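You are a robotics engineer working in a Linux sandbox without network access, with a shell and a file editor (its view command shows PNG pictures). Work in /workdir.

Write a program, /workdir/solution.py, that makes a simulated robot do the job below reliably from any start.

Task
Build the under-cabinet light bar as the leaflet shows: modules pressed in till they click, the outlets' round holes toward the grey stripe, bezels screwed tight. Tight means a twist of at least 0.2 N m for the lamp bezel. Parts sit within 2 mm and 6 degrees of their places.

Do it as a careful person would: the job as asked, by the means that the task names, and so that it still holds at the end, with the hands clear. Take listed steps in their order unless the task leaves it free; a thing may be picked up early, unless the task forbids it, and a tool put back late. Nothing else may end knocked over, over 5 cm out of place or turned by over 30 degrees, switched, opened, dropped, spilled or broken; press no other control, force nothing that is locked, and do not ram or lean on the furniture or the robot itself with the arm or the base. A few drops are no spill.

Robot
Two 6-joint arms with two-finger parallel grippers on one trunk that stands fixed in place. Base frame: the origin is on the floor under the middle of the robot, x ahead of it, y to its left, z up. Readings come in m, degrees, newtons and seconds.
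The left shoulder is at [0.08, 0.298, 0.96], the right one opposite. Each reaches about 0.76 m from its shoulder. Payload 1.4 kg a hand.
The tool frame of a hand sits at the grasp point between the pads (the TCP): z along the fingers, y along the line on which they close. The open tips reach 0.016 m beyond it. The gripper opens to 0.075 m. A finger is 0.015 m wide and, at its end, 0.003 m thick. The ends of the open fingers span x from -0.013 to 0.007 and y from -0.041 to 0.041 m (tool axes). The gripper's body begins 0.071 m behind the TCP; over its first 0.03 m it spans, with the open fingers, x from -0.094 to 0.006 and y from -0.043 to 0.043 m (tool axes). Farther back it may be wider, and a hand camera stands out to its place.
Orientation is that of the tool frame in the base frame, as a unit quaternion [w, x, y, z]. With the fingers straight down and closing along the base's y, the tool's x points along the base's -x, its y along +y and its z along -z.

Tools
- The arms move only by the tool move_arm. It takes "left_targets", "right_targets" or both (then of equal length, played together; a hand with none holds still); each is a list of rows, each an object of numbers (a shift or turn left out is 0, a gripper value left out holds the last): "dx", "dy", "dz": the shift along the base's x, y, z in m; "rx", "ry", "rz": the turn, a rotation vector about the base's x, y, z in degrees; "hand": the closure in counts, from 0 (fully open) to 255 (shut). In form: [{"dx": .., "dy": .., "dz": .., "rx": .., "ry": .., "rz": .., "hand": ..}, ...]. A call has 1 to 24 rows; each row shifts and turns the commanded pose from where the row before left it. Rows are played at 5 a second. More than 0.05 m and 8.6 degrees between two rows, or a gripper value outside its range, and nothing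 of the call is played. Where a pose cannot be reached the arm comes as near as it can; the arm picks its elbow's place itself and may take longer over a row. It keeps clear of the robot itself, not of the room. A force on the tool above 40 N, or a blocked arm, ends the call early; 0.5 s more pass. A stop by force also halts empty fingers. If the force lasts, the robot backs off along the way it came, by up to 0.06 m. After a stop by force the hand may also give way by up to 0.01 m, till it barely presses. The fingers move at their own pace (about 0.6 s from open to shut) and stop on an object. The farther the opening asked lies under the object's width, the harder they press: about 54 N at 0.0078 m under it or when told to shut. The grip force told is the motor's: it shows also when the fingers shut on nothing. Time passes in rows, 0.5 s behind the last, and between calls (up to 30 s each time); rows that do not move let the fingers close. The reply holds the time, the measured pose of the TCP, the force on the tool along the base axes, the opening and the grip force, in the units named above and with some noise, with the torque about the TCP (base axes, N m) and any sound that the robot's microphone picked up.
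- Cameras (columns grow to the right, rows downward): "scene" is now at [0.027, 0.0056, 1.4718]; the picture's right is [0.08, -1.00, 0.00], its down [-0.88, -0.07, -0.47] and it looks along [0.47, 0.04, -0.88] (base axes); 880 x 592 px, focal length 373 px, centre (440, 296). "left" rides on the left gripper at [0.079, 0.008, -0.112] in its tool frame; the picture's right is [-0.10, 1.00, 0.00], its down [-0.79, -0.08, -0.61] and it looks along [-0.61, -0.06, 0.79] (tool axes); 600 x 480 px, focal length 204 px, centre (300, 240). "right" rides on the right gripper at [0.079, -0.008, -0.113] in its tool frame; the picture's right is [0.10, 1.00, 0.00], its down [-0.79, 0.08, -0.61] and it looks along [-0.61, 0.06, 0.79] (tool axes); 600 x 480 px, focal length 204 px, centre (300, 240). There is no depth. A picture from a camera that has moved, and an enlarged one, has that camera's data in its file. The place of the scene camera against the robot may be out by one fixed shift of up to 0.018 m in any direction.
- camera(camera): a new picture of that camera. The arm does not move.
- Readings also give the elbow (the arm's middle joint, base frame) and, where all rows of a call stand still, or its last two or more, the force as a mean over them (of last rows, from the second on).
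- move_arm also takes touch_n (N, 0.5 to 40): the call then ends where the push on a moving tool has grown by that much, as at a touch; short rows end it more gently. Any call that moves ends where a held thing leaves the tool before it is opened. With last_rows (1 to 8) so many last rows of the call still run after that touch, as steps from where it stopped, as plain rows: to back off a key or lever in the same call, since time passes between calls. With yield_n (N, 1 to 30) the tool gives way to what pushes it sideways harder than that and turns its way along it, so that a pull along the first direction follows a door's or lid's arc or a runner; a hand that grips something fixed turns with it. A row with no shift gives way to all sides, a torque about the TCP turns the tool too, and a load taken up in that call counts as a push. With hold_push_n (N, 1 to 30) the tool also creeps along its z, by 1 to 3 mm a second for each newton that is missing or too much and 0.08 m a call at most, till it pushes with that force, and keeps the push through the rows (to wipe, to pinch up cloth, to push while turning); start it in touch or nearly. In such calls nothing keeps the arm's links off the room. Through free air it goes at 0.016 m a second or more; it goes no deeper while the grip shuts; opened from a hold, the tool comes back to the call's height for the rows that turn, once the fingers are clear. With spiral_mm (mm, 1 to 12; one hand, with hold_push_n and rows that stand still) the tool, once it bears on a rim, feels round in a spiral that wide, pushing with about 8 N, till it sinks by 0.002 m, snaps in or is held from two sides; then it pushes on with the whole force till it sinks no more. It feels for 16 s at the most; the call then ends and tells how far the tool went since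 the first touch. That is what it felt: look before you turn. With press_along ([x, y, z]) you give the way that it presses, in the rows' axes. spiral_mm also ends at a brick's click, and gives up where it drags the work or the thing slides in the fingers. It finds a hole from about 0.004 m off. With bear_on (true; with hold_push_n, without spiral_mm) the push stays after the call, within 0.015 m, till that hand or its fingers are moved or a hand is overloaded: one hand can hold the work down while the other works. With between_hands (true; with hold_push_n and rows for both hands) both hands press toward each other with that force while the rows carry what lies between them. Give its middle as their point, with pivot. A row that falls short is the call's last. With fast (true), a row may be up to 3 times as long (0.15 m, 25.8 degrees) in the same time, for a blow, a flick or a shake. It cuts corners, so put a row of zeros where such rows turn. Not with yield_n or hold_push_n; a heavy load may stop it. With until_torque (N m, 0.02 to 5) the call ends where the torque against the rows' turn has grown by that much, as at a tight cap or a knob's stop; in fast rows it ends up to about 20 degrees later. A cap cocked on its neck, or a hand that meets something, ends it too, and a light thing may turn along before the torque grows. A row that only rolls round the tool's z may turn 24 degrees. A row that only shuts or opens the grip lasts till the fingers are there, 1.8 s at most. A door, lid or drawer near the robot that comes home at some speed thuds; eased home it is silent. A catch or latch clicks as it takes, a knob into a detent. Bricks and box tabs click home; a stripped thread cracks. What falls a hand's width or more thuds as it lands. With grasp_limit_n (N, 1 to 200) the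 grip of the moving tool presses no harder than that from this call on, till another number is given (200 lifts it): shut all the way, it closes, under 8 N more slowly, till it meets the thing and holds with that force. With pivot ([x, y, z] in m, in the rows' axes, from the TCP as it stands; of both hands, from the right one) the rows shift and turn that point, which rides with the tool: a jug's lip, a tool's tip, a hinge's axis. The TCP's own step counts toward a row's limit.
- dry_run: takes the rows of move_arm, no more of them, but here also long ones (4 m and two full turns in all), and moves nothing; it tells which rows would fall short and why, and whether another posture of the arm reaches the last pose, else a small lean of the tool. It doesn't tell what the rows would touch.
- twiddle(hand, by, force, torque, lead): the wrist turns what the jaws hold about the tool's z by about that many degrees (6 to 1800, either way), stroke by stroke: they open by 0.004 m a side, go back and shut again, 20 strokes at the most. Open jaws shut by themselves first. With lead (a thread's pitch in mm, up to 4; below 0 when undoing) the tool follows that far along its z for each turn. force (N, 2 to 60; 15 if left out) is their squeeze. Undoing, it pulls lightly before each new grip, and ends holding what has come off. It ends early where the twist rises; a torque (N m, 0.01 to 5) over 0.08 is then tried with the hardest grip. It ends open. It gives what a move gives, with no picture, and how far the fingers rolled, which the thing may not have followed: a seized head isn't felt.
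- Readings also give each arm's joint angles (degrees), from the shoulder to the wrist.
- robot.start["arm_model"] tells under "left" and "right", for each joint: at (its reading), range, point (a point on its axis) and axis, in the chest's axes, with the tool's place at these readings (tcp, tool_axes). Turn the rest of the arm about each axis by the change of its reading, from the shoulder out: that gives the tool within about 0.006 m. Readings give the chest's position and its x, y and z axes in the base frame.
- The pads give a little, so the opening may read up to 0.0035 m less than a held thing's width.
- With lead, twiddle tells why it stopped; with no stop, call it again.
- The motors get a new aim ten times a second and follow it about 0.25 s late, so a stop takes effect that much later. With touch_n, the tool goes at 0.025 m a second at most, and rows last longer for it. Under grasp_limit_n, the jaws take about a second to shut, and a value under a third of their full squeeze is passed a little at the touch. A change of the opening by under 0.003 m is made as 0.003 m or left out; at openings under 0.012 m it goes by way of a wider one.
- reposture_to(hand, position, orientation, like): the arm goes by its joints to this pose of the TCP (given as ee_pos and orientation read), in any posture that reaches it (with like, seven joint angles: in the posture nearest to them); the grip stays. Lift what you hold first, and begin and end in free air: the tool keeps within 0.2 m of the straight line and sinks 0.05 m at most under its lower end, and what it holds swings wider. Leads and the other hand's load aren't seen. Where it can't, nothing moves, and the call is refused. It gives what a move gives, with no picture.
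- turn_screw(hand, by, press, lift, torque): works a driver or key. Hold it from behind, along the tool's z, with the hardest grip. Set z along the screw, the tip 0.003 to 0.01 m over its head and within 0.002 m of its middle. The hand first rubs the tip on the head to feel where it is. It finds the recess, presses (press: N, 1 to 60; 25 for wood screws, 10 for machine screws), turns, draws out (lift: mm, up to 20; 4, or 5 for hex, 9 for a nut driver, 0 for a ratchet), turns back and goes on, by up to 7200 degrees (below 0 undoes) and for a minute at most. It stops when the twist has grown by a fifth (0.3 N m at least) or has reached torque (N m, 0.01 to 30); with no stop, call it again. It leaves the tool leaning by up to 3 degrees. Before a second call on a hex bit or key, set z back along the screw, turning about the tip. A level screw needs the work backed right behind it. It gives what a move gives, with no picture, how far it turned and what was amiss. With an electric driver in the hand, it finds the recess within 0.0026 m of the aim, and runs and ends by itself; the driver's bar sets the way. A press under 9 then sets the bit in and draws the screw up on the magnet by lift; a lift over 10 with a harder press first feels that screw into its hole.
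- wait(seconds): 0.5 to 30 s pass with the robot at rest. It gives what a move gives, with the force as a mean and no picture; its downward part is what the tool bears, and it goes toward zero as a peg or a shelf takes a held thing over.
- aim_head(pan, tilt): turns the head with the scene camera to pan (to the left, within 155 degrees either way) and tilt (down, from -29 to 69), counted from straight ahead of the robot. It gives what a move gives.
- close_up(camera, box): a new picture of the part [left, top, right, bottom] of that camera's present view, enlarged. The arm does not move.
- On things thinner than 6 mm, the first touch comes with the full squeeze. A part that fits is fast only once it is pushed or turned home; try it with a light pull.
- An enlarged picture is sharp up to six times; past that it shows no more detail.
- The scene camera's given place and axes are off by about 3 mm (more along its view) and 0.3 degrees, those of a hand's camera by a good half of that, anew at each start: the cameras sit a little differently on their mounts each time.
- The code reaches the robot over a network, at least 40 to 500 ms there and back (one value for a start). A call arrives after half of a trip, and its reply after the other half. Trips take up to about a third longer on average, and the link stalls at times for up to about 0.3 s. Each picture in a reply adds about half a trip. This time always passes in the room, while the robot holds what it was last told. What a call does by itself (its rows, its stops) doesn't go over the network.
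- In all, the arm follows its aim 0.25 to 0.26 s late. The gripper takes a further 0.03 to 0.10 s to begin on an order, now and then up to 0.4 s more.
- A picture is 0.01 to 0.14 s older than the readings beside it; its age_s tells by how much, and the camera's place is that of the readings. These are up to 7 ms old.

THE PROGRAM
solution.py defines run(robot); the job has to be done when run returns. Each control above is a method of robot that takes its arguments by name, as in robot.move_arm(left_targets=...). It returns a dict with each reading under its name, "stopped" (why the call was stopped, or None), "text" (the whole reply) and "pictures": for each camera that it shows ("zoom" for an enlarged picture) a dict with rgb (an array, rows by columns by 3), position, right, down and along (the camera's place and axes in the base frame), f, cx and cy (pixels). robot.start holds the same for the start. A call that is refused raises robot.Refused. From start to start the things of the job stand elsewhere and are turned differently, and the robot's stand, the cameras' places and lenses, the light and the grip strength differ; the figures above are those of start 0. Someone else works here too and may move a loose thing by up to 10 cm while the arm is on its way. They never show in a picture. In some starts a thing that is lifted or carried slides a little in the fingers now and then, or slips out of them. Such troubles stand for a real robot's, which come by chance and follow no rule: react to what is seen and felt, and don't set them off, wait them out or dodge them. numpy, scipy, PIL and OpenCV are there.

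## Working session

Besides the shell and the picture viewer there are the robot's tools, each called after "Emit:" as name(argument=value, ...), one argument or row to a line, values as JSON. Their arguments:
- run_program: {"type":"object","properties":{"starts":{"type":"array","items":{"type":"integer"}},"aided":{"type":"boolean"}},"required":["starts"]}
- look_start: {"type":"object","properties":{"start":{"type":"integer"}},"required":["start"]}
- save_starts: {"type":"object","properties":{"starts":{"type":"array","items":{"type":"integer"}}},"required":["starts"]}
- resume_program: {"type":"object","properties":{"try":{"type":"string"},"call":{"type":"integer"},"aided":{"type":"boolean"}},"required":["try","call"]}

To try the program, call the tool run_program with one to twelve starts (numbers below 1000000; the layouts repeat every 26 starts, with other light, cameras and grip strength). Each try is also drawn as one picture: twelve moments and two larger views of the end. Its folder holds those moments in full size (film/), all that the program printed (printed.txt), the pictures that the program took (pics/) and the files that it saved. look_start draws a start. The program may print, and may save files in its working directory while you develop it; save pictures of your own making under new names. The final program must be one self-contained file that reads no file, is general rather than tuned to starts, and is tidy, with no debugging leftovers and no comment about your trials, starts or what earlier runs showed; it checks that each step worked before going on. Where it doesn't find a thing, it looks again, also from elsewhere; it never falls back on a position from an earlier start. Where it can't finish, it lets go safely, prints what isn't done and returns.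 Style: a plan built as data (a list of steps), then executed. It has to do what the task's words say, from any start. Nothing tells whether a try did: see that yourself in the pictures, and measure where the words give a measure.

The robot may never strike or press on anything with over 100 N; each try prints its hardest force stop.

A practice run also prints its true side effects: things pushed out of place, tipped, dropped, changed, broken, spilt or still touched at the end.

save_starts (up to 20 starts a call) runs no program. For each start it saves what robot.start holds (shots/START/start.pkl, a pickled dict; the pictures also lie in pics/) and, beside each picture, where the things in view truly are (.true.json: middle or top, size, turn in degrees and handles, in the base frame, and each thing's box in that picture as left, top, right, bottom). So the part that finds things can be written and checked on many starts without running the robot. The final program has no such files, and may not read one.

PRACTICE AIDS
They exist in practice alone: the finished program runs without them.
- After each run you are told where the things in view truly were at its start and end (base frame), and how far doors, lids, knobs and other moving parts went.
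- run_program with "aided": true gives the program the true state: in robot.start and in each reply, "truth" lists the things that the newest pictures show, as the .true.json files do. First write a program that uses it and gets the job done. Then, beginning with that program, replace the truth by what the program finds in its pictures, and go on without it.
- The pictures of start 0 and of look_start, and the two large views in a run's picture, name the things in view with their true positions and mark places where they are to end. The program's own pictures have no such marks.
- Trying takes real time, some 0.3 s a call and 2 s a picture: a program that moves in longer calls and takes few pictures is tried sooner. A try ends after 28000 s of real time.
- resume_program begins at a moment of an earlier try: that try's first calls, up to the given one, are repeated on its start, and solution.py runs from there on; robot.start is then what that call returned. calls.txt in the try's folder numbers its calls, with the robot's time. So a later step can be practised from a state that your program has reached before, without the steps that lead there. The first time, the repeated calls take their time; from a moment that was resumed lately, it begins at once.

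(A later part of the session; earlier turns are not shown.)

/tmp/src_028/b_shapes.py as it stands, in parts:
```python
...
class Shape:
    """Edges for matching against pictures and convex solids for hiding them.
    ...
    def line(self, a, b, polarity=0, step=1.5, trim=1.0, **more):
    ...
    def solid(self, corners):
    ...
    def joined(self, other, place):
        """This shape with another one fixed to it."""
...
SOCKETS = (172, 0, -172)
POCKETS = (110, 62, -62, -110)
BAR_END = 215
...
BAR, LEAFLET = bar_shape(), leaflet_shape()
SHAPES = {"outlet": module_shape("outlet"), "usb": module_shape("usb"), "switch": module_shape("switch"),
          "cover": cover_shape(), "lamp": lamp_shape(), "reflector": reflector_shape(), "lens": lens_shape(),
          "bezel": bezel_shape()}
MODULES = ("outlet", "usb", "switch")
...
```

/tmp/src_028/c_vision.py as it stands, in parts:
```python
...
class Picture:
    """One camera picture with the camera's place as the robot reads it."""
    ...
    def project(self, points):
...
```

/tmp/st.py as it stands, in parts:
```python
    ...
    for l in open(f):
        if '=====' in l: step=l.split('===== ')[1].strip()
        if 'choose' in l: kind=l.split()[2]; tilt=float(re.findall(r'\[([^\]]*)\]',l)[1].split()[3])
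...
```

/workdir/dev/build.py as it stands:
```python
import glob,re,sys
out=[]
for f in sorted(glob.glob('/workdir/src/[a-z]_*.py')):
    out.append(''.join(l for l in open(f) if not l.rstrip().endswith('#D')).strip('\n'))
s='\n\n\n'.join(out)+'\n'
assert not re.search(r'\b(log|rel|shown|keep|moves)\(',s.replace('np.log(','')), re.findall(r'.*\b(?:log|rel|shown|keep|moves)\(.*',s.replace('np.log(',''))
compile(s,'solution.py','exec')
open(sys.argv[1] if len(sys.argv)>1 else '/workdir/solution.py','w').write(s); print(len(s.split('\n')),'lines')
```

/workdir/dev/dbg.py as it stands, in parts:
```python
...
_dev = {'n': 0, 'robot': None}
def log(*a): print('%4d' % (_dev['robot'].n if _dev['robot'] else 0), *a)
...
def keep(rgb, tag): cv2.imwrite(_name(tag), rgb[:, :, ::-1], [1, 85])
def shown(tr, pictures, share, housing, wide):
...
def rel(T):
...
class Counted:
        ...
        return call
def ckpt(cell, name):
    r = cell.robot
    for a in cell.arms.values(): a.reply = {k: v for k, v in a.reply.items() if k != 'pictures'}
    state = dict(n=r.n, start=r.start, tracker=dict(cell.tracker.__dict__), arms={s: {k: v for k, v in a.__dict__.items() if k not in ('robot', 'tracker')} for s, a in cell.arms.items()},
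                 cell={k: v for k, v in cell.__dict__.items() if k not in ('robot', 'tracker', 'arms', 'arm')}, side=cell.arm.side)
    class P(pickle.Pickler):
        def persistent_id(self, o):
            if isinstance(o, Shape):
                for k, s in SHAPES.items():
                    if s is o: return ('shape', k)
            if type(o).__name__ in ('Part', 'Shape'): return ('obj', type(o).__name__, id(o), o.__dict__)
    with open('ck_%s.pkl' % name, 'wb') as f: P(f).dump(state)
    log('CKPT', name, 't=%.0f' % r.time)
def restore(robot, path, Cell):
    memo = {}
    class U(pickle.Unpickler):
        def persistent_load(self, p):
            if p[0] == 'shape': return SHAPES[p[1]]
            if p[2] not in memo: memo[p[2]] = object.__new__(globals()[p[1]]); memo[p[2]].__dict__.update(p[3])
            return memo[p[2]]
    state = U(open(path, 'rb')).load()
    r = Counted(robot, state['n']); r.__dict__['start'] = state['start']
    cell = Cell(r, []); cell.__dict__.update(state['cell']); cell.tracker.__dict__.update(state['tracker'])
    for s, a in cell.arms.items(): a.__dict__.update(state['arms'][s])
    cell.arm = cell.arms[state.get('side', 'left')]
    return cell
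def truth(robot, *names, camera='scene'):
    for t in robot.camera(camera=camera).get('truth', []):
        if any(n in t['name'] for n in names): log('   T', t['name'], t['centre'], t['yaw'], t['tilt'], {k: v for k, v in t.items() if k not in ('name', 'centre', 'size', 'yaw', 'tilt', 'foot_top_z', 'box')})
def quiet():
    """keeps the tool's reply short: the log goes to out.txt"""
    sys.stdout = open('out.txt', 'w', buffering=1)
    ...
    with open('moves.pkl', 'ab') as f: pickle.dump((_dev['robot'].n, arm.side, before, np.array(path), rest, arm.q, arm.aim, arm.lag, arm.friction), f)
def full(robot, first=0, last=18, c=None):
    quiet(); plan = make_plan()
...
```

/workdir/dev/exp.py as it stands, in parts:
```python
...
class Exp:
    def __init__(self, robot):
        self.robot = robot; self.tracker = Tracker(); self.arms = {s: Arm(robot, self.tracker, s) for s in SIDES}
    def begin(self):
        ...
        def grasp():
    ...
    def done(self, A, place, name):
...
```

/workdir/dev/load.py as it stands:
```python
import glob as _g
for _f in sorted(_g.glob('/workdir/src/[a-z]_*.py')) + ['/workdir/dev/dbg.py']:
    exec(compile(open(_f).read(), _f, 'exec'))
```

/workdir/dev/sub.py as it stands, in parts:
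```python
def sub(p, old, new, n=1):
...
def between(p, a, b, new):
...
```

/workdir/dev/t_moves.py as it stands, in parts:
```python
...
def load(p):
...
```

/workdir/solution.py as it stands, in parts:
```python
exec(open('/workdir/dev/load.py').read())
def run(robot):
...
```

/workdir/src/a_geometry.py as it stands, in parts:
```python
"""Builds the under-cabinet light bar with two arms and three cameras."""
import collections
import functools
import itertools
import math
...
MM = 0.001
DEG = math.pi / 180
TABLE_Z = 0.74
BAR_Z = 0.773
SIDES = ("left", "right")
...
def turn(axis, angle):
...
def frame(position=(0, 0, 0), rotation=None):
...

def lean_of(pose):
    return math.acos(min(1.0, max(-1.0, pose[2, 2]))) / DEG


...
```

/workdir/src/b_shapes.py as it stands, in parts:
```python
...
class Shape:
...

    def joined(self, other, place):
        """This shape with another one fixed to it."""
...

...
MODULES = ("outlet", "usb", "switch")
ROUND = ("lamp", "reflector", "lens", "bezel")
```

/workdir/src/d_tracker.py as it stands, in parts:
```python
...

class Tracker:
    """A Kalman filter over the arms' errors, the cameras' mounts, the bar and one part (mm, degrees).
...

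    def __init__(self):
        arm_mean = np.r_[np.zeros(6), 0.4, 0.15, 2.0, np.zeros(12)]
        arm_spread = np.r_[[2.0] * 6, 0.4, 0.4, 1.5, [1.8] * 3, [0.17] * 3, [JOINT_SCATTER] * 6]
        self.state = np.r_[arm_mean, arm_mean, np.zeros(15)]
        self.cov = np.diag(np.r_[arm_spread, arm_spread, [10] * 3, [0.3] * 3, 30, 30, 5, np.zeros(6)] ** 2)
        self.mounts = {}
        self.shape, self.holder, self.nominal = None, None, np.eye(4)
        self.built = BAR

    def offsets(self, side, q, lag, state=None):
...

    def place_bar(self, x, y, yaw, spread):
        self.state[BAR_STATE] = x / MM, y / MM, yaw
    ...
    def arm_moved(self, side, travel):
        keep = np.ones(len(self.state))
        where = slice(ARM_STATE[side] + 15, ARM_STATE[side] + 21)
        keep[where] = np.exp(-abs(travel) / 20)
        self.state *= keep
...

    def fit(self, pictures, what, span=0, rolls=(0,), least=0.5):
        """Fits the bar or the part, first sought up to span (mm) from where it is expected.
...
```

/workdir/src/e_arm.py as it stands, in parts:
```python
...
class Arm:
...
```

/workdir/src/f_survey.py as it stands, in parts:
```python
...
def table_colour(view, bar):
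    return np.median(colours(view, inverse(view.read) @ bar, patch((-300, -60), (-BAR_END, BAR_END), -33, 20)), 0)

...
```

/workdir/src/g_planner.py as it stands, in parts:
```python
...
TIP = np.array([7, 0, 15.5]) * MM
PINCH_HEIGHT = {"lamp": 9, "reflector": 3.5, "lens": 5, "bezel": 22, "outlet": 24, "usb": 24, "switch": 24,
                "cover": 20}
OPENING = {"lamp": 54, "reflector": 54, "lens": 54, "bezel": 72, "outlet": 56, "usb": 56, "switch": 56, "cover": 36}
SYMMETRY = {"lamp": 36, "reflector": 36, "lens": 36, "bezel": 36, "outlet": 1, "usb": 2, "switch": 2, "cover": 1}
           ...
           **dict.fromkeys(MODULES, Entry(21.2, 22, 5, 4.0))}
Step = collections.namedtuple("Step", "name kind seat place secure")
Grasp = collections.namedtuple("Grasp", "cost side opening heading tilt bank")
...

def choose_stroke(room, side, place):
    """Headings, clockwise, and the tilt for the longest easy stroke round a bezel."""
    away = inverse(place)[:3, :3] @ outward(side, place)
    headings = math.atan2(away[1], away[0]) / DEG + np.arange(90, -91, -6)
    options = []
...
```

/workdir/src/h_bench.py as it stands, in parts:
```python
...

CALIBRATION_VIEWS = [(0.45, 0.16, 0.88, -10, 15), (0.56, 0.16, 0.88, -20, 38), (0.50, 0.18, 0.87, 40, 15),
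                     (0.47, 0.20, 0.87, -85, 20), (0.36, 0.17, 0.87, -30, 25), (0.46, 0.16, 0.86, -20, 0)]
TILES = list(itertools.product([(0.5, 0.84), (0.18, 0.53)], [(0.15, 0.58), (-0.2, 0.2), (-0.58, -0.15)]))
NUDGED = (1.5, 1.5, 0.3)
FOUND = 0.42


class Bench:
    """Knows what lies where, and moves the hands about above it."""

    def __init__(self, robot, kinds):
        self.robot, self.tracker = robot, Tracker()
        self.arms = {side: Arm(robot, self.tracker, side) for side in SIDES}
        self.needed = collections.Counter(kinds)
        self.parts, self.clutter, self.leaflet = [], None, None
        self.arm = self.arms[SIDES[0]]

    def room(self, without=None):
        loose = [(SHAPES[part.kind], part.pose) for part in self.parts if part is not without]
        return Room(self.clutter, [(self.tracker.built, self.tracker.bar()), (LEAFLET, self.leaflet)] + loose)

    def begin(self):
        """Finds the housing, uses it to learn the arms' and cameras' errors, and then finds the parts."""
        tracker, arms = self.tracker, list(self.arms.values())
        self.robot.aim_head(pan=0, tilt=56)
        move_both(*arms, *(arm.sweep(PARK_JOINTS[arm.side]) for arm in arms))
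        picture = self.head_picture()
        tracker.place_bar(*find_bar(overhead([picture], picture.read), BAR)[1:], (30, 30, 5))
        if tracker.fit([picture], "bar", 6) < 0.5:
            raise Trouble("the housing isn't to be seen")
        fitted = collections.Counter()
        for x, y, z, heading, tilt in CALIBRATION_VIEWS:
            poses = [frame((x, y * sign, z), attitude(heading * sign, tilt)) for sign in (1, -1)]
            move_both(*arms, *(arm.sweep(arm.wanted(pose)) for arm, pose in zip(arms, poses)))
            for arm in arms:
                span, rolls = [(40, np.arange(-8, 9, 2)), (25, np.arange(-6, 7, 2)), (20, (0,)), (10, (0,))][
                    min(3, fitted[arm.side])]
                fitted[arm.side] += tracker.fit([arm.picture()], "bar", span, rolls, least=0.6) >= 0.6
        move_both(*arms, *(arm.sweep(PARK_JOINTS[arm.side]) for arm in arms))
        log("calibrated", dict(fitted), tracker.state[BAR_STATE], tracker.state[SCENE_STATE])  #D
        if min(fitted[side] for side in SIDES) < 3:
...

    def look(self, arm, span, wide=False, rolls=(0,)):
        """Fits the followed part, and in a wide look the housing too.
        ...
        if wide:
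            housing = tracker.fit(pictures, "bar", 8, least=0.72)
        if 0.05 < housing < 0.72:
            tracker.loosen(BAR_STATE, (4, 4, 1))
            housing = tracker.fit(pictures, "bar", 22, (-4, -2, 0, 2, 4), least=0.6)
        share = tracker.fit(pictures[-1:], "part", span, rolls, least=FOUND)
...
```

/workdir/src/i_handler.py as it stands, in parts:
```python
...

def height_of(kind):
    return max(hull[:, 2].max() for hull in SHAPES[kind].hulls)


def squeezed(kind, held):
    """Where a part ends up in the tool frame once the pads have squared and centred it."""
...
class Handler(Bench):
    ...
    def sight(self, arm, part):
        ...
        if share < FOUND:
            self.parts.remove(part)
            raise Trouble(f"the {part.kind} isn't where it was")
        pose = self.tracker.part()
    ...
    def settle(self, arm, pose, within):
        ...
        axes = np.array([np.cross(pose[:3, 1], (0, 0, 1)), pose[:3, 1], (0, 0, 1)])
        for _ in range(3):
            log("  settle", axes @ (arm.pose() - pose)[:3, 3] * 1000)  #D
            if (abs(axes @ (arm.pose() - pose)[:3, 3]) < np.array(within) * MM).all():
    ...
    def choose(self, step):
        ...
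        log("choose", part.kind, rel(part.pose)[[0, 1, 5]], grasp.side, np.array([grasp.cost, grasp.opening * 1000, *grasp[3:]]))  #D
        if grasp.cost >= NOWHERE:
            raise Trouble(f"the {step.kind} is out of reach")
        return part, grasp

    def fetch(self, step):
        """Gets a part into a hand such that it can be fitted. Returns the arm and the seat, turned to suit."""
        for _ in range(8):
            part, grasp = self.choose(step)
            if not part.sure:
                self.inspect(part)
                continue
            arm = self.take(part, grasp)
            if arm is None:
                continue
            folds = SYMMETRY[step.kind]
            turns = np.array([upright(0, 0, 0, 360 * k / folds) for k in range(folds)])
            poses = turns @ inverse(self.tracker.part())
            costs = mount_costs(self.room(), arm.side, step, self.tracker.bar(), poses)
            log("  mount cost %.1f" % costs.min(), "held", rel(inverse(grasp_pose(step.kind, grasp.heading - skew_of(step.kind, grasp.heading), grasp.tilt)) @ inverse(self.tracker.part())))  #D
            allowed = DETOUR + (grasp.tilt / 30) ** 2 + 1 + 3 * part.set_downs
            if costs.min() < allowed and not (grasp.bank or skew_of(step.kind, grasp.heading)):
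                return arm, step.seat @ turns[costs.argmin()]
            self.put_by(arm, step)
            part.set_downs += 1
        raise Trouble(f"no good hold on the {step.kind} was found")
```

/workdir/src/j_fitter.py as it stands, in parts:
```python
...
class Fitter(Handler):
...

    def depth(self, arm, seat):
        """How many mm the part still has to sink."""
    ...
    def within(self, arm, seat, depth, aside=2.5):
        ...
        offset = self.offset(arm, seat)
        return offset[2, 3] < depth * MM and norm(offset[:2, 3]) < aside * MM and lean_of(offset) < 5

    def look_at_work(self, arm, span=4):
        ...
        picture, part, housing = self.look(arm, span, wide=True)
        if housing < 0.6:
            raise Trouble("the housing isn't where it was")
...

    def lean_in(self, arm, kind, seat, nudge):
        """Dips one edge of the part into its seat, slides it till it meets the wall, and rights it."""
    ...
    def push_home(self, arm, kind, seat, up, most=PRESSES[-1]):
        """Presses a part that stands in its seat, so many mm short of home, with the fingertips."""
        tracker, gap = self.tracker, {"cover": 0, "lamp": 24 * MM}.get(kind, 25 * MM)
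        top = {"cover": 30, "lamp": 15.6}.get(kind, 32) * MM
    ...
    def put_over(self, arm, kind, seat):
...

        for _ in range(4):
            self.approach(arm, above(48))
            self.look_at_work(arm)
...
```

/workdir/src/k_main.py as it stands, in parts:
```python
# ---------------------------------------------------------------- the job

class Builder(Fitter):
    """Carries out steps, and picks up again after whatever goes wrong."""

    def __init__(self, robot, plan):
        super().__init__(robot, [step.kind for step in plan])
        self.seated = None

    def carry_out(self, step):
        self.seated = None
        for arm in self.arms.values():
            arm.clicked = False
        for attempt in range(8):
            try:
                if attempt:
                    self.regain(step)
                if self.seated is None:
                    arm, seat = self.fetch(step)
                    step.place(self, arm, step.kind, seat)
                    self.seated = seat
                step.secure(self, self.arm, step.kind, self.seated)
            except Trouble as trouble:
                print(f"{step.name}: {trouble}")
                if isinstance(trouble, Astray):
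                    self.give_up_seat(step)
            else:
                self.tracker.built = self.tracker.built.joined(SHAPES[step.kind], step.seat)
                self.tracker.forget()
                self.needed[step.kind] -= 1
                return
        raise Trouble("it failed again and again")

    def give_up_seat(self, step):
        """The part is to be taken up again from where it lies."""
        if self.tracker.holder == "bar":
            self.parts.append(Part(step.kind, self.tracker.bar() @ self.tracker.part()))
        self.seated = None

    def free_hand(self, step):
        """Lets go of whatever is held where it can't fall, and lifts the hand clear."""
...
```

```bash
cd /workdir; sed -i "s/if '=====' in l:/if '===== ' in l:/" /tmp/st.py; python /tmp/st.py
```

```text
left end cover 4 [-0.2  0.3  0.4  0.8 -0.3  0.1] [0.1 0.7 0.4 0.4 0.8 0.1]
right end cover 4 [ 0.1  0.3 -0.   0.5  0.  -0.2] [0.2 0.7 0.4 1.3 0.3 0.1]
outlet 8 [-0.3  0.2 -0.6  0.  -0.2 -0.2] [0.3 0.2 0.3 0.3 0.2 0.3]
module 4 [-0.2  0.  -0.2  0.1 -0.2 -0.1] [0.5 0.  0.2 0.1 0.6 0.1]
switch 4 [ 0.3  0.  -0.5 -0.   0.3  0.1] [0.7 0.  0.2 0.1 0.2 0.3]
lamp 12 [ 0.2  0.1  0.2 -0.2  0.2  0. ] [0.1 0.1 0.2 0.3 0.3 0. ]
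reflector 12 [ 0.3  0.1 -0.   0.   0.   0. ] [0.2 0.4 0.2 0.1 0.2 0. ]
lens 7 [ 0.  -0.3  0.6 -0.  -0.3  0. ] [0.5 0.3 0.4 0.6 0.5 0. ]
bezel 3 [-0.6 -0.3  0.9  0.1  0.1  0. ] [0.2 0.5 0.2 0.2 0.  0. ]
cover [-6.2 -3.9 -3.5 -2.4 -2.2 -2.  -2.  -1.6 -1.3 -0.9 -0.6 -0.4  0.2  0.4  0.5  3.3  4.4]
outlet [-4.8 -2.9 -1.6 -1.3 -1.1 -0.7 -0.6 -0.6 -0.2  0.1  0.3  0.3  0.7  0.9  1. ]
usb [-2.7 -1.3 -0.4 -0.3  0.5  1.4  3.6]
switch [-1.1 -0.9  0.3  1.3]
lamp [-1.4 -1.1 -0.9 -0.8 -0.8 -0.8 -0.7 -0.7  0.2  0.5  0.7  1.4]
reflector [-1.8 -1.7 -1.6 -1.5 -1.3 -1.1 -0.9 -0.9 -0.5 -0.1  0.   0.2]
lens [-2.9 -2.2 -2.1 -1.9 -1.6 -1.3 -0.9 -0.9 -0.8 -0.6 -0.4 -0.3 -0.3 -0.3 -0.2 -0.1 -0.   0.   0.   0.2  0.2  0.3  0.4  0.5  0.6  0.6  1.3]
bezel [-1.1  1.2  1.4]
```

```bash
cd /workdir; cp -r src /tmp/src_031; cat > /tmp/e1.py <<'E'
import sys; sys.path.insert(0,'/workdir/dev')
from sub import sub, between
sub('a_geometry.py','import collections\n','import collections\nimport copy\n')
sub('a_geometry.py','''def lean_of(pose):''','''def heading_of(direction):
    return math.atan2(direction[1], direction[0]) / DEG


def lean_of(pose):''')
between('b_shapes.py','    def joined(','    def depth(','''    def joined(self, other, place, marked=False):
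        """This shape with another one fixed to it, whose edges count only if they are marked."""
        whole, own, added = Shape(), self.samples, other.samples[marked & (other.samples[:, 11] >= 1)][::2]
        if other.cones:
            own = own[other.depth(apply(inverse(place), own[:, :3])) < -1.2 * MM]
        added[:, :3], added[:, 11] = apply(place, added[:, :3]), 1
        added[:, 3:9] = (added[:, 3:9].reshape(-1, 2, 3) @ place[:3, :3].T).reshape(-1, 6)
        whole.samples = np.vstack([own, added])
        whole.solids, whole.hulls = list(self.solids), list(self.hulls)
        for corners in other.hulls:
            whole.solid(apply(place, corners) / MM)
        whole.samples = whole.samples[whole.depth(whole.samples[:, :3]) < 1.2 * MM]
        return whole

''')
sub('b_shapes.py','''ROUND = ("lamp", "reflector", "lens", "bezel")
''','''ROUND = ("lamp", "reflector", "lens", "bezel")
MARKED = ("cover", "usb", "switch", "bezel")


def height_of(kind):
    return max(hull[:, 2].max() for hull in SHAPES[kind].hulls)


def assembled(steps):
    """The housing with these steps' parts in their seats."""
    shape = BAR
    for step in steps:
        shape = shape.joined(SHAPES[step.kind], step.seat, step.kind in MARKED)
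    return shape
''')
sub('i_handler.py','''def height_of(kind):
    return max(hull[:, 2].max() for hull in SHAPES[kind].hulls)


''','')
sub('d_tracker.py','''        keep[where] = np.exp(-abs(travel) / 20)''','''        keep[where] = np.exp(-(travel + min(3, 10 * travel.max())) / 20)''')
sub('d_tracker.py','''        where = slice(ARM_STATE[side] + 15, ARM_STATE[side] + 21)
''','''        where = fading(side)
''')
sub('d_tracker.py','''class Tracker:''','''def fading(side):
    return slice(ARM_STATE[side] + 15, ARM_STATE[side] + 21)


class Tracker:''')
sub('d_tracker.py','''    def place_bar(''','''    def twin(self):
        other = copy.copy(self)
        other.state, other.cov = self.state.copy(), self.cov.copy()
        return other

    def place_bar(''')
between('d_tracker.py','    def fit(',None,'''    def _best_fit(self, pictures, what, span, rolls):
        start = self.state
        guesses = self._guesses(pictures[0], what, span * MM, rolls, 3) if span else []
        best = (0.0, start, self.cov)
        order = REACHES[::-1] if what == "bar" and len(rolls) > 1 else REACHES
        for reaches, guess in itertools.product(order, guesses[:1] + [start] + guesses[1:]):
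            if best[0] > (0.75 if reaches is order[0] else 0.65):
                break
            self.state = guess
            cov, share = self._refine(pictures, what, start, reaches)
            if share > best[0]:
                best = (share, self.state, cov)
        return best

    def fit(self, pictures, what, span=0, rolls=(0,), least=0.5):
        """Fits the bar or the part, first sought up to span (mm) from where it is expected.

        Returns the share of its edges that were found; under the least share nothing is changed.
        """
        share, state, cov = self.twin()._best_fit(pictures, what, span, rolls)
        if 0 < share < least and pictures[0].hand is not None:
            looser = self.twin()
            looser.loosen(fading(pictures[0].camera), [2 * JOINT_SCATTER] * 6)
            share, state, cov = looser._best_fit(pictures, what, span, rolls)
        if share >= least:
            self.state, self.cov = state, cov
        return share
''')

# ---- survey
sub('f_survey.py','''    return np.median(colours(view, inverse(view.read) @ bar, patch((-300, -60), (-BAR_END, BAR_END), -33, 20)), 0)''',
'''    for depth in (-60, 250):
        found = colours(view, inverse(view.read) @ bar, patch((-300, depth), (-BAR_END, BAR_END), -33, 20))
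        if found.any(1).mean() > 0.5:
            break
    return np.median(found[found.any(1)], 0)''')

# ---- planner
sub('g_planner.py','"lens": 5, "bezel": 22','"lens": 5.7, "bezel": 22')
sub('g_planner.py','''OPENING = {''','''LOWEST_PINCH = {"lamp": 6, "lens": 3.6, **dict.fromkeys(MODULES, 20.5)}
OPENING = {''')
sub('g_planner.py','"name kind seat place secure")','"name kind seat place secure base", defaults=[None])')
sub('g_planner.py','''    away = inverse(place)[:3, :3] @ outward(side, place)
    headings = math.atan2(away[1], away[0]) / DEG + np.arange(90, -91, -6)''','''    headings = heading_of(outward(side, place)) - yaw_of(place) + np.arange(90, -91, -6)''')
sub('g_planner.py','''def choose_stroke(''','''def choose_drag(room, kind, pose):
    """Cost, arm, pose of the shut fingers on a far part's top, and the shift that brings the part nearer."""
    corners = np.vstack(SHAPES[kind].hulls)
    radius = np.ptp(corners[corners[:, 2] > height_of(kind) - 0.1 * MM, :2], axis=0).min() / 2
    options = []
    for side, beyond in itertools.product(SIDES, (1.2, 0.8, 0.4, 0)):
        away = outward(side, pose)
        rotations = [attitude(heading_of(away) + turned, tilt, bank) for turned in range(-60, 61, 6)
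                     for tilt in range(24, 61, 4) for bank in range(-66, 67, 6)]
        touch = pose[:3, 3] + beyond * radius * away + (0, 0, height_of(kind))
        poses = np.array([frame(touch - rotation @ TIP, rotation) for rotation in rotations])
        costs = room.cost(side, poses, 0) + 6 * (1.2 - beyond)
        for turned, length in itertools.product((0, -25, 25, -50, 50), (0.035, 0.02)):
            shift = turn(2, turned) @ away * -length
            places = np.array([shifted(pose, shift * share) for share in (0.5, 1)])
            blocked = room.headroom(places, corners, 8).min() < -1 * MM
            cost = room.cost(side, shifted(poses[costs.argmin()], shift)[None], 0)[0] + NOWHERE * blocked
            options.append((costs.min() + cost + abs(turned) / 10 - 200 * length, side, poses[costs.argmin()], shift))
    return min(options, key=lambda option: option[0])


def choose_stroke(''')

# ---- bench
between('h_bench.py','CALIBRATION_VIEWS','    def look(self','''CALIBRATION_VIEWS = [(0.45, 0.16, 0.88, -10, 15), (0.56, 0.16, 0.88, -20, 38), (0.50, 0.18, 0.87, 40, 15),
                     (0.47, 0.20, 0.87, -85, 20), (0.36, 0.17, 0.87, -30, 25), (0.46, 0.16, 0.86, -20, 0)]
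HIGH_VIEWS = [(0.46, 0.17, 0.96, -15, 0), (0.36, 0.17, 0.96, -15, -15), (0.60, 0.2, 0.95, -8, 22)]
HEAD_AIMS = [(0, 56), (10, 50), (-10, 62)]
TILES = list(itertools.product([(0.5, 0.84), (0.18, 0.53)], [(0.15, 0.58), (-0.2, 0.2), (-0.58, -0.15)]))
NUDGED = (1.5, 1.5, 0.3)
FOUND, HOUSING_FOUND = 0.42, 0.56
CLEARANCE = 28 * MM


def mirrored(side, x, y, z, heading, tilt):
    """A tool pose that is given for the left arm, for either arm."""
    sign = 1 if side == "left" else -1
    return frame((x, y * sign, z), attitude(heading * sign, tilt))


class Bench:
    """Knows what lies where, and moves the hands about above it."""

    def __init__(self, robot):
        self.robot, self.tracker = robot, Tracker()
        self.arms = {side: Arm(robot, self.tracker, side) for side in SIDES}
        self.arm, self.calibrated = self.arms[SIDES[0]], False
        self.needed, self.parts, self.missed = collections.Counter(), [], []
        self.clutter, self.leaflet = None, None

    def room(self, without=None, more=()):
        loose = [(SHAPES[part.kind], part.pose) for part in self.parts if part is not without]
        return Room(self.clutter, [(self.tracker.built, self.tracker.bar()), (LEAFLET, self.leaflet), *loose, *more])

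    def calibrate(self):
        """Finds the housing and uses it to learn the arms' and cameras' errors."""
        tracker, arms = self.tracker, list(self.arms.values())
        move_both(*arms, *(arm.sweep(PARK_JOINTS[arm.side]) for arm in arms))
        for pan, tilt in HEAD_AIMS:
            self.robot.aim_head(pan=pan, tilt=tilt)
            picture = self.head_picture()
            tracker.place_bar(*find_bar(overhead([picture], picture.read), BAR)[1:], (30, 30, 5))
            if tracker.fit([picture], "bar", 6) >= 0.5:
                break
        else:
            raise Trouble("the housing isn't to be seen")
        fitted = collections.Counter()
        for view in CALIBRATION_VIEWS:
            move_both(*arms, *(arm.sweep(arm.wanted(mirrored(arm.side, *view))) for arm in arms))
            for arm in arms:
                span, rolls = [(40, np.arange(-8, 9, 2)), (25, np.arange(-6, 7, 2)), (20, (0,)), (10, (0,))][
                    min(3, fitted[arm.side])]
                fitted[arm.side] += tracker.fit([arm.picture()], "bar", span, rolls, least=0.6) >= 0.6
        move_both(*arms, *(arm.sweep(PARK_JOINTS[arm.side]) for arm in arms))
        log("calibrated", dict(fitted), tracker.state[BAR_STATE], tracker.state[SCENE_STATE])  #D
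        if min(fitted[side] for side in SIDES) < 3:
            tracker.reset()
            raise Trouble("the hand cameras don't make out the housing")
        self.calibrated = True

    def head_picture(self):
        return Picture("scene", self.robot.camera(camera="scene")["pictures"]["scene"])

    def head_view(self):
        """The table as the head sees it, in detail. The housing's place is brought up to date."""
        tracker, whole = self.tracker, self.head_picture()
        pictures, eye = [whole], tracker.camera(whole)
        for xs, ys in TILES:
            corners = whole.project(apply(inverse(eye), list(itertools.product(xs, ys, (TABLE_Z, BAR_Z)))))
            low, high = (np.clip(corner, 0, whole.size).round() for corner in (corners.min(0), corners.max(0)))
            pictures.append(Picture("scene", enlarge(self.robot, "scene", low, high)))
        view = overhead(pictures, eye)
        _, x, y, yaw = find_bar(view, tracker.built)
        if norm((x, y) - tracker.bar()[:2, 3]) > 15 * MM or abs(yaw - yaw_of(tracker.bar())) > 3:
            tracker.place_bar(x, y, yaw, (8, 8, 1.5))
        tracker.loosen(BAR_STATE, (3, 3, 0.7))
        share = tracker.fit(pictures, "bar", 14)
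        log("head: bar %.2f" % share, tracker.state[BAR_STATE], np.array([x * 1000, y * 1000, yaw]))  #D
        return view

    def hand_views(self):
        """Stretches of the table as the hand cameras see them from high up."""
        for view, side in itertools.product(HIGH_VIEWS, SIDES):
            arm = self.call_up(side)
            self.travel(arm, mirrored(side, *view))
            whole = arm.picture()
            self.tracker.fit([whole], "bar", 14, least=0.7)
            boxes = [(whole.size * (left, 0), whole.size * (left + 0.5, 0.5)) for left in (0.05, 0.45)]
            yield overhead([Picture(side, enlarge(self.robot, side, *box)) for box in boxes], self.tracker.camera(whole))

    def misses(self, part):
        """How often such a part was sought in vain at this place."""
        return sum(kind == part.kind and norm(place - part.pose[:2, 3]) < 10 * MM for kind, place in self.missed)

    def lacking(self):
        return self.needed - collections.Counter(part.kind for part in self.parts if self.misses(part) < 2)

    def note_parts(self, found):
        """Adds the new ones among the parts found, as far as they are needed."""
        known = self.parts + [part for part in found
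                              if all(norm(part.pose[:2, 3] - other.pose[:2, 3]) > 30 * MM for other in self.parts)]
        known.sort(key=self.misses)
        self.parts = [part for kind, count in self.needed.items()
                      for part in [other for other in known if other.kind == kind][:count]]
        log("survey", len(found), *["%s(%d,%d)%s" % (p.kind, *p.pose[:2, 3] * 1000, "" if p.sure else "?") for p in self.parts])  #D

    def survey(self):
        """Looks for all parts that are still to be fitted: with the head, and if need be with the hands."""
        for arm in self.arms.values():
            self.park(arm)
        self.tracker.forget()
        view = self.head_view()
        found = find_parts(view, self.tracker.bar())
        self.parts = [part for part in self.parts if not part.standing]
        self.note_parts(found)
        self.clutter, self.leaflet = find_clutter(view, self.tracker.bar(), found), find_leaflet(view, self.tracker.bar())
        keep(view.rgb, "survey")  #D
        views = self.hand_views()
        while self.lacking() and (view := next(views, None)):
            keep(view.rgb, "survey")  #D
            self.note_parts(find_parts(view, self.tracker.bar()))

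    def travel(self, arm, goal):
        """Goes up as far as is needed to clear things, across, and straight down to the goal."""
        tracker, room, start = self.tracker, self.room(), arm.pose()
        points, loaded = [finger_points(arm.gap), body_points(arm.side)], tracker.holder == arm.side
        if loaded:
            points += [apply(tracker.part(), hull) for hull in tracker.shape.hulls]
        for level in np.arange(min(start[2, 3], goal[2, 3], 0.96), 0.97, 0.012):
            ends = raised(start, max(0, level - start[2, 3])), raised(goal, max(8 * MM, level - goal[2, 3]))
            way = np.linspace(*(joints(arm.side, pose, LEAST_BEND) for pose in ends), 60)
            if room.headroom(np.array([forward(arm.side, q) for q in way]), np.vstack(points), 12).min() > CLEARANCE:
                break
        if level > start[2, 3] + 2 * MM:
            arm.go(ends[0], 15 * MM, rest=2)
        arm.follow(arm.sweep(arm.wanted(ends[1]), arm.wanted(ends[0]), pace=0.5 if loaded else 0.8), rest=2)
        arm.follow(arm.line(goal, ends[1], 10 * MM))

    def park(self, arm):
        if abs(arm.q - PARK_JOINTS[arm.side]).max() > 8:
            self.travel(arm, forward(arm.side, PARK_JOINTS[arm.side]))

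    def call_up(self, side):
        """One arm, with the other one out of its way."""
        self.park(self.arms[SIDES[side == SIDES[0]]])
        self.arm = self.arms[side]
        return self.arm

''')
sub('h_bench.py','''            housing = tracker.fit(pictures, "bar", 8, least=0.72)
        if 0.05 < housing < 0.72:
            tracker.loosen(BAR_STATE, (4, 4, 1))
            housing = tracker.fit(pictures, "bar", 22, (-4, -2, 0, 2, 4), least=0.6)''','''            housing = tracker.fit(pictures, "bar", 8, least=0.7)
        if 0.05 < housing < 0.7:
            tracker.loosen(BAR_STATE, (4, 4, 1))
            housing = tracker.fit(pictures, "bar", 22, (-4, -2, 0, 2, 4), least=HOUSING_FOUND)''')
sub('h_bench.py','math.atan2(away[1], away[0]) / DEG','heading_of(away)')
sub('d_tracker.py','''    def __init__(self):
        arm_mean''','''    def __init__(self):
        self.mounts = {}
        self.shape, self.holder, self.nominal = None, None, np.eye(4)
        self.built = BAR
        self.reset()

    def reset(self):
        arm_mean''')
sub('d_tracker.py','''np.zeros(6)] ** 2)
        self.mounts = {}
        self.shape, self.holder, self.nominal = None, None, np.eye(4)
        self.built = BAR
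''','''np.zeros(6)] ** 2)
''')

# ---- handler
sub('i_handler.py','''    def __init__(self, robot, kinds):
        super().__init__(robot, kinds)''','''    def __init__(self, robot):
        super().__init__(robot)''')
sub('i_handler.py','''            self.parts.remove(part)
            raise Trouble(f"the {part.kind} isn't where it was")''','''            self.missed.append((part.kind, part.pose[:2, 3]))
            if not part.standing:
                self.parts.remove(part)
            raise Trouble(f"the {part.kind} isn't where it was")''')
sub('i_handler.py','''        for _ in range(3):
            log("  settle"''','''        for _ in range(4):
            log("  settle"''')
sub('i_handler.py','''        if grasp.cost >= NOWHERE:
            raise Trouble(f"the {step.kind} is out of reach")
        return part, grasp
''','''        return part, grasp

    def draw_nearer(self, part):
        """Lays the shut fingers on a part that can't be grasped where it is, and draws it toward the robot."""
        cost, side, touch, shift = choose_drag(self.room(without=part), part.kind, part.pose)
        log("drag", side, "%.1f" % cost, rel(touch), shift * 1000)  #D
        if cost >= NOWHERE / 2:
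            raise Trouble(f"the {part.kind} is out of reach")
        arm, place = self.call_up(side), part.pose[:3, 3]
        arm.spread(0)
        self.watch(part)
        self.travel(arm, raised(touch, 25 * MM))
        self.sight(arm, part)
        touch = shifted(touch, self.tracker.part()[:3, 3] - place)
        self.settle(arm, raised(touch, 8 * MM), (4, 3, 5))
        arm.go(touch, 3 * MM, rest=0)
        arm.bear([(raised(touch, -2 * MM), force * DOWN) for force in (1, 2, 3)], TIP, rest=2)
        log("  touch", (arm.pose() - touch)[:3, 3] * 1000)  #D
        way = arm.line(shifted(touch, shift + 2 * MM * DOWN), step=3 * MM)
        arm.play(arm.rows(way, TIP, 3.5 * DOWN + 1.5 * unit(shift)) + [{}] * 2)
        log("  drawn", (arm.pose() - touch)[:3, 3] * 1000)  #D
        arm.relax()
        arm.rise(35 * MM)
        self.survey()

    def gather(self, steps):
        """Brings forward those parts that could later be reached only close over loosely stacked ones."""
        bar, anyhow = self.tracker.bar(), dict.fromkeys(SIDES, 0)
        stacks = [(SHAPES["bezel"], bar @ upright(0, y * MM, 10 * MM)) for y in SOCKETS]
        for part in [part for part in self.parts if part.pose[0, 3] > bar[0, 3] and not part.set_downs]:
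            now, later = (choose_grasp(self.room(part, more), part.kind, part.pose, anyhow) for more in ((), stacks))
            if now.cost >= NOWHERE:
                self.draw_nearer(part)
                return self.gather(steps)
            if later.cost > now.cost + 2.5:
                log("gather", part.kind, rel(part.pose)[:2], now.cost, later.cost)  #D
                arm = self.take(part, now)
                if arm is not None:
                    self.put_by(arm, next(step for step in reversed(steps) if step.kind == part.kind))
        return None
''')
sub('i_handler.py','''            if not part.sure:
                self.inspect(part)
                continue
''','''            if not part.sure:
                self.inspect(part)
                continue
            if grasp.cost >= NOWHERE:
                self.draw_nearer(part)
                continue
''')
sub('i_handler.py','''            if costs.min() < allowed and not (grasp.bank or skew_of(step.kind, grasp.heading)):
''','''            deep = apply(inverse(self.tracker.part()), TIP)[2] < LOWEST_PINCH.get(step.kind, 0) * MM
            if costs.min() < allowed and not (deep or grasp.bank or skew_of(step.kind, grasp.heading)):
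''')

# ---- fitter
sub('j_fitter.py','if housing < 0.6:','if housing < HOUSING_FOUND:')
sub('j_fitter.py','''{"cover": 0, "lamp": 24 * MM}.get(kind, 25 * MM)''','''{"cover": 0, "lamp": 24 * MM}.get(kind, 27 * MM)''')
sub('j_fitter.py','''        return offset[2, 3] < depth * MM and norm''','''        return -3 * MM < offset[2, 3] < depth * MM and norm''')
sub('j_fitter.py','''    def lean_in(self''','''    def still_lies(self, arm, seat, base, others):
        """Tells, with the next part in hand, whether the loose part that it is to cover is in its seat."""
        tracker = self.tracker
        self.travel(arm, self.tool_for(raised(tracker.bar() @ seat, (ENTRIES[self.held.kind].height + 42) * MM)))
        self.look_at_work(arm)
        probe = tracker.twin()
        probe.built = assembled(others).joined(tracker.shape, inverse(tracker.bar()) @ arm.pose() @ tracker.part())
        probe.follow(SHAPES[base.kind], base.seat, (1, 1, 0.7, 1.5, 1.5, 0), "bar")
        picture = arm.picture(apply(probe.seen(arm.view(), "part"), (0, 0, 0)), 0.04)
        share = probe.fit([picture], "part", 2, least=FOUND)
        offset = inverse(base.seat) @ probe.part()
        led = colours(picture, probe.seen(picture, "bar") @ upright(*base.seat[:2, 3], 0), patch((-4, 4), (-4, 4), 20.6))
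        yellow = np.median(tint(led, np.zeros(3))[2])
        shown(probe, [picture], share, 0, False)  #D
        log("  beneath", base.kind, "%.2f yellow %.2f" % (share, yellow), rel(offset))  #D
        covered = base.kind == "reflector" or yellow < 0.22
        return covered and share >= FOUND and norm(offset[:3, 3]) < 2.5 * MM and lean_of(offset) < 5

    def lean_in(self''')
sub('j_fitter.py','''            self.approach(arm, above(48))''','''            self.approach(arm, above(52))''')

open('/workdir/src/k_main.py','w').write('''# ---------------------------------------------------------------- the job

MOST_TROUBLES = 9


class Builder(Fitter):
    """Carries out the plan's steps, and picks up again after whatever goes wrong."""

    def __init__(self, robot, plan):
        super().__init__(robot)
        self.plan, self.step = plan, plan[0]
        self.done, self.placed = set(), {}
        self.troubles, self.doubts = collections.Counter(), collections.Counter()
        self.informed = False

    def open_steps(self):
        return [step for step in self.plan if step.name not in self.done]

    def done_steps(self, but=None):
        return [step for step in self.plan if step.name in self.done and step is not but]

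    def take_stock(self):
        self.tracker.built = assembled(self.done_steps())
        self.needed = collections.Counter(step.kind for step in self.open_steps() if step.name not in self.placed)

    def build(self):
        while steps := self.open_steps():
            try:
                if not self.informed:
                    self.regain()
                self.carry_out(steps[0])
                ckpt(self, len(self.done))  #D
            except (Trouble, self.robot.Refused) as trouble:
                print(f"{steps[0].name}: {trouble}")
                self.informed = False
                self.troubles[steps[0].name] += 1
                if isinstance(trouble, Astray):
                    self.give_up_seat()
                ckpt(self, "t%d" % sum(self.troubles.values()))  #D
                if self.troubles[steps[0].name] >= MOST_TROUBLES:
                    return

    def carry_out(self, step):
        log("=====", step.name)  #D
        self.step = step
        if step.name in self.placed:
            self.return_to(step)
        else:
            for arm in self.arms.values():
                arm.clicked = False
            if step.kind == "reflector":
                self.gather(self.plan)
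            arm, seat = self.fetch(step)
            if step.base:
                self.check_base(arm, seat, step.base)
            step.place(self, arm, step.kind, seat)
            self.placed[step.name] = seat
        step.secure(self, self.arm, step.kind, self.placed[step.name])
        del self.placed[step.name]
        self.done.add(step.name)
        self.tracker.forget()
        self.take_stock()

    def check_base(self, arm, seat, base):
        """Takes up the step beneath again, if its part doesn't seem to lie as it was left."""
        if self.doubts[base.name] < 2 and not self.still_lies(arm, seat, base, self.done_steps(but=base)):
            self.doubts[base.name] += 1
            self.done.remove(base.name)
            self.placed[base.name] = base.seat
            raise Trouble(f"the {base.name} needs another look")

    def return_to(self, step):
        """Makes sure that a part that was left in its seat is still there."""
        seat, inside = self.placed[step.name], ENTRIES[step.kind].inside
        side, pose = next(self.viewpoints(self.tracker.bar() @ seat))
        arm = self.call_up(side)
        arm.spread(OPEN)
        self.travel(arm, pose)
        if not self.inspect_seat(arm, step.kind, seat, (2, 2, inside / 2 + 1, 4, 4, 2), inside + 0.5, inside / 3):
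            raise Astray(f"the {step.kind} lies askew")

    def give_up_seat(self):
        """The part is to be taken up again from where it lies."""
        if self.tracker.holder == "bar":
            self.parts.append(Part(self.step.kind, self.tracker.bar() @ self.tracker.part()))
        del self.placed[self.step.name]

    def free_hand(self):
        """Lets go of whatever is held where it can't fall, and lifts the hand clear."""
        arm, step = self.arm, self.step
        arm.note(self.robot.wait(seconds=1))
        if self.held and arm.gap < self.held_gap - 5 * MM:
            log("LOST", self.held.kind, rel(arm.pose() @ self.tracker.part()))  #D
            if self.held.kind == step.kind and norm(self.offset(arm, step.seat)[:2, 3]) < 25 * MM:
                self.placed[step.name] = step.seat
            self.held = None
            self.tracker.forget()
        if self.held and self.held.kind == step.kind and self.within(arm, step.seat, ENTRIES[step.kind].inside, 4):
            self.placed[step.name] = step.seat
            self.release(arm)
        elif self.held:
            self.put_by(arm, next(other for other in [step, *self.plan] if other.kind == self.held.kind))
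        else:
            arm.spread(min(OPEN, arm.gap + 8 * MM))
        if arm.pose()[2, 3] < BAR_Z + 0.07:
            arm.rise(30 * MM)

    def regain(self):
        """Frees the hands and finds out anew where everything is."""
        self.free_hand()
        self.take_stock()
        if not self.calibrated:
            self.calibrate()
        self.survey()
        self.informed = True
        if not self.done and not self.troubles: ckpt(self, 0)  #D

    def withdraw(self):
        """Leaves both hands empty and clear of the work."""
        for _ in range(3):
            try:
                self.free_hand()
                if self.calibrated:
                    self.park(self.arm)
                return
            except (Trouble, self.robot.Refused) as trouble:
                print(f"withdrawing: {trouble}")


def make_plan():
    """The leaflet's steps. Seats are in the housing's axes: x away from the grey stripe, y to the left."""
    def seat(y, z, yaw=0):
        return upright(0, y * MM, z * MM, yaw)

    cover, click = (Fitter.slide_on, Fitter.push_flush), (Fitter.press_in, Fitter.click_home)
    lay, screw = (Fitter.lay_in, Fitter.check_lying), (Fitter.put_over, Fitter.screw_tight)
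    plan = [Step("left end cover", "cover", seat(222.75, -30), *cover),
            Step("right end cover", "cover", seat(-222.75, -30, 180), *cover)]
    modules = [("first outlet", "outlet"), ("second outlet", "outlet"), ("USB module", "usb"), ("switch", "switch")]
    plan += [Step(name, kind, seat(y, -21.2, 180), *click) for (name, kind), y in zip(modules, POCKETS)]
    for kind, z, how in (("lamp", 0, click), ("reflector", 16.5, lay), ("lens", 23, lay), ("bezel", 0, screw)):
        bases = plan[-3:] if plan[-1].place is Fitter.lay_in else [None] * 3
        plan += [Step(f"{where} {kind}", kind, seat(y, z), *how, base)
                 for where, y, base in zip(("left", "middle", "right"), SOCKETS, bases)]
    return plan


def run(robot):
    builder = Builder(robot, make_plan())
    builder.build()
    builder.withdraw()
    left = [step.name for step in builder.open_steps()]
    print(f"Not done: {', '.join(left)}." if left else "The light bar is built.")
''')
E
python /tmp/e1.py && python - <<'E'
import re
s=open('/workdir/dev/dbg.py').read()
i=s.index('def ckpt('); j=s.index('def truth(')
s=s[:i]+'''def ckpt(cell, name):
    r = cell.robot
    for a in cell.arms.values(): a.reply = {k: v for k, v in a.reply.items() if k != 'pictures'}
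    state = dict(n=r.n, start=r.start, tracker=dict(cell.tracker.__dict__), arms={s: {k: v for k, v in a.__dict__.items() if k not in ('robot', 'tracker')} for s, a in cell.arms.items()},
                 cell={k: v for k, v in cell.__dict__.items() if k not in ('robot', 'tracker', 'arms', 'arm', 'plan', 'step')}, side=cell.arm.side, step=cell.step.name)
    class P(pickle.Pickler):
        def persistent_id(self, o):
            if isinstance(o, Shape):
                for k, s in SHAPES.items():
                    if s is o: return ('shape', k)
            if type(o).__name__ in ('Part', 'Shape', 'Picture'): return ('obj', type(o).__name__, id(o), {k: None if k == '_field' else v for k, v in o.__dict__.items()})
    with open('ck_%s.pkl' % name, 'wb') as f: P(f).dump(state)
    log('CKPT', name, 't=%.0f' % r.time)
    if name == _dev.get('last'): raise SystemExit
def restore(robot, path, Cell=None):
    memo = {}
    class U(pickle.Unpickler):
        def persistent_load(self, p):
            if p[0] == 'shape': return SHAPES[p[1]]
            if p[2] not in memo: memo[p[2]] = object.__new__(globals()[p[1]]); memo[p[2]].__dict__.update(p[3])
            return memo[p[2]]
    state = U(open(path, 'rb')).load()
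    r = Counted(robot, state['n']); r.__dict__['start'] = state['start']
    cell = Builder(r, make_plan()); cell.__dict__.update(state['cell']); cell.tracker.__dict__.update(state['tracker'])
    for s, a in cell.arms.items(): a.__dict__.update(state['arms'][s])
    cell.arm = cell.arms[state.get('side', 'left')]
    if 'step' in state: cell.step = next(s for s in cell.plan if s.name == state['step'])
    else:
        k = 18 - sum(cell.needed.values()); cell.done = {s.name for s in cell.plan[:k]}; cell.informed = cell.calibrated = True; cell.take_stock()
    return cell
'''+s[j:]
i=s.index('def full(')
s=s[:i]+'''def full(robot, last=None, c=None):
    quiet(); _dev['last'] = last
    try:
        if c is None: c = Builder(Counted(robot), make_plan())
        c.build(); c.withdraw(); log('FINISHED' if not c.open_steps() else 'GAVE UP')
    except SystemExit: pass
    except BaseException:
        print(traceback.format_exc()); ckpt(c, 'end')
    return c
def again(robot, folder, k, last=None):
    return full(robot, last, restore(robot, '/workdir/runs/%s/ck_%s.pkl' % (folder, k)))
'''
open('/workdir/dev/dbg.py','w').write(s)
open('/workdir/dev/build.py','w').write('''"""python dev/build.py [out]  -> final file;  python dev/build.py --dev 'body of run' -> self-contained file with logs"""
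import glob,re,sys
dev='--dev' in sys.argv
out=[]
for f in sorted(glob.glob('/workdir/src/[a-z]_*.py')):
    out.append(''.join(l for l in open(f) if dev or not l.rstrip().endswith('#D')).strip('\\n'))
s='\\n\\n\\n'.join(out)+'\\n'
if dev:
    body=sys.argv[2] if len(sys.argv)>2 else 'full(robot)'
    s+='\\n\\n'+open('/workdir/dev/dbg.py').read()+'\\n\\ndef run(robot):\\n'+''.join('    '+l+'\\n' for l in body.split('\\n'))
else:
    bad=re.findall(r'.*(?<![.\\w])(?:log|rel|shown|keep|moves|ckpt)\\(.*',s); assert not bad, bad
compile(s,'solution.py','exec')
open(sys.argv[1] if len(sys.argv)>1 and not dev else '/workdir/solution.py','w').write(s); print(len(s.split('\\n')),'lines')
''')
E
python dev/build.py /tmp/final.py; python -m pyflakes /tmp/final.py 2>&1 | head; python -c "
exec(open('/tmp/final.py').read()); p=make_plan(); print([(s.name,s.base and s.base.name) for s in p][8:]); import time; t=time.time(); b=assembled(p); print(len(b.samples),time.time()-t)"
```

```text
2278 lines
python3.13: No module named pyflakes
[('right lamp', None), ('left reflector', None), ('middle reflector', None), ('right reflector', None), ('left lens', 'left reflector'), ('middle lens', 'middle reflector'), ('right lens', 'right reflector'), ('left bezel', 'left lens'), ('middle bezel', 'middle lens'), ('right bezel', 'right lens')]
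1538 0.045810699462890625
```

```bash
cd /workdir; cat > dev/t_gather.py <<'E'
exec(open('/workdir/dev/load.py').read())
PLAN = make_plan()
rooms = pickle.load(open('/workdir/dev/rooms.pkl', 'rb'))
for s, (bar, P, cl, leaf) in enumerate(rooms):
    t = time.time(); cl = cl.astype(np.float32); parts = [Part(k, p) for k, p in P if k in ('reflector','lens','bezel')]; built = assembled(PLAN[:9]); msg=[]
    stacks = [(SHAPES["bezel"], bar @ upright(0, y * MM, 10 * MM)) for y in SOCKETS]
    def room(but,more=()): return Room(cl, [(built, bar), (LEAFLET, leaf)] + [(SHAPES[o.kind], o.pose) for o in parts if o is not but]+list(more))
    for p in parts:
        if p.pose[0,3]>bar[0,3]:
            now,later=(choose_grasp(room(p,m),p.kind,p.pose,dict.fromkeys(SIDES,0)) for m in ((),stacks))
            msg.append('%s(%d,%d) %.1f>%.1f'%(p.kind[:3],*p.pose[:2,3]*1000,now.cost,later.cost))
            if now.cost>12:
                t1=time.time(); c,side,T,sh=choose_drag(room(p),p.kind,p.pose); msg.append('DRAG %.1f %s %s %s %.1fs'%(c,side,joints(side,T),(T[:3,3]-p.pose[:3,3])*1000,time.time()-t1))
    print(s,'%.0fs'%(time.time()-t),*msg,sep=' | ')
p=Part('lens',upright(0,0,TABLE_Z))
for r in (0.70,0.71,0.72,0.73,0.74,0.75,0.76):
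    bar, P, cl, leaf = rooms[0]; p.pose=upright(0.06+r*np.cos(0.35),0.3-r*np.sin(0.35),TABLE_Z)
    c,side,T,sh=choose_drag(Room(cl.astype(np.float32),[(built,bar)]),'lens',p.pose); print(r,'%.1f'%c,side,joints(side,T),(apply(T,TIP)-p.pose[:3,3])*1000,sh*1000)
E
python dev/t_gather.py
```

```text
0 | 0s | bez(644,57) 0.8>1.7 | bez(644,312) 0.0>0.0 | ref(640,439) 0.0>0.0 | ref(545,396) 0.0>0.0
1 | 0s | bez(596,387) 0.0>0.0 | ref(580,-206) 0.0>0.0 | bez(629,144) 0.0>0.0 | ref(621,211) 0.1>1.6
2 | 0s | len(526,-290) 0.0>0.0 | bez(629,17) 0.3>1.5 | len(689,-333) 0.0>0.0 | bez(639,160) 0.0>0.1 | ref(634,-100) 0.4>1.5
3 | 0s | bez(636,427) 0.0>0.0
4 | 0s | bez(627,-25) 0.0>1.4 | bez(613,285) 0.0>0.0
5 | 2s | bez(632,-144) 0.0>0.0 | bez(622,-25) 0.1>1.0 | len(647,-234) 0.0>0.1 | len(769,-357) 1007.0>1007.0 | DRAG -2.2 right [-8.6 83.  29.2  9.1 -0.5 70.8] [ 2.5 -6.1 20. ] 0.6s | bez(730,169) 0.0>0.0 | ref(623,107) 0.0>0.1
6 | 0s | len(564,-237) 0.0>0.0 | bez(637,79) 0.0>0.7 | bez(532,387) 0.0>0.0 | bez(630,308) 0.0>0.0
7 | 2s | bez(685,-20) 5.7>20.6 | bez(700,185) 0.0>0.0
8 | 0s | bez(686,-52) 3.3>3.3 | len(641,-305) 0.0>0.0 | bez(610,328) 0.0>0.0 | bez(769,322) 3.2>3.2 | ref(668,249) 0.0>0.0
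9 | 0s | len(654,-244) 0.0>0.0 | bez(670,35) 1.3>2.3 | bez(709,353) 0.0>0.0 | bez(673,220) 0.0>1.5
10 | 0s | bez(679,-4) 6.2>6.2 | len(679,-235) 0.0>0.3 | bez(673,87) 0.3>1.4 | bez(764,196) 1.2>1.2
11 | 0s | bez(539,-340) 0.0>0.0 | len(615,-307) 0.0>0.0 | len(628,-189) 0.0>1.5 | bez(565,256) 0.0>0.0
0.7 -5.9 left [-21.2  80.5  32.3   7.4   8.5  55.4] [21.8 -7.9 10.1] [-32.9  12.   -0. ]
0.71 -4.6 left [-20.1  83.1  28.6   8.   14.3  66. ] [21.8 -7.9 10.1] [-32.9  12.   -0. ]
0.72 -1.5 left [-20.1  84.1  26.5   9.1  14.3  66. ] [14.5 -5.3 10.1] [-32.9  12.   -0. ]
0.73 2.4 left [-20.5  84.4  27.8   5.1  12.3  62.5] [ 7.3 -2.6 10.1] [-32.9  12.   -0. ]
0.74 5.4 left [-20.5  85.4  25.6   6.3  12.3  62.5] [ 0.   0.  10.1] [-32.9  12.   -0. ]
0.75 11.6 left [-19.5  88.7  22.7   2.9  17.   69.1] [ 0.   0.  10.1] [-32.9  12.   -0. ]
0.76 2007.0 left [-20.1  86.4   0.   69.6  -0.    0. ] [21.8 -7.9 10.1] [-32.9  12.   -0. ]
```

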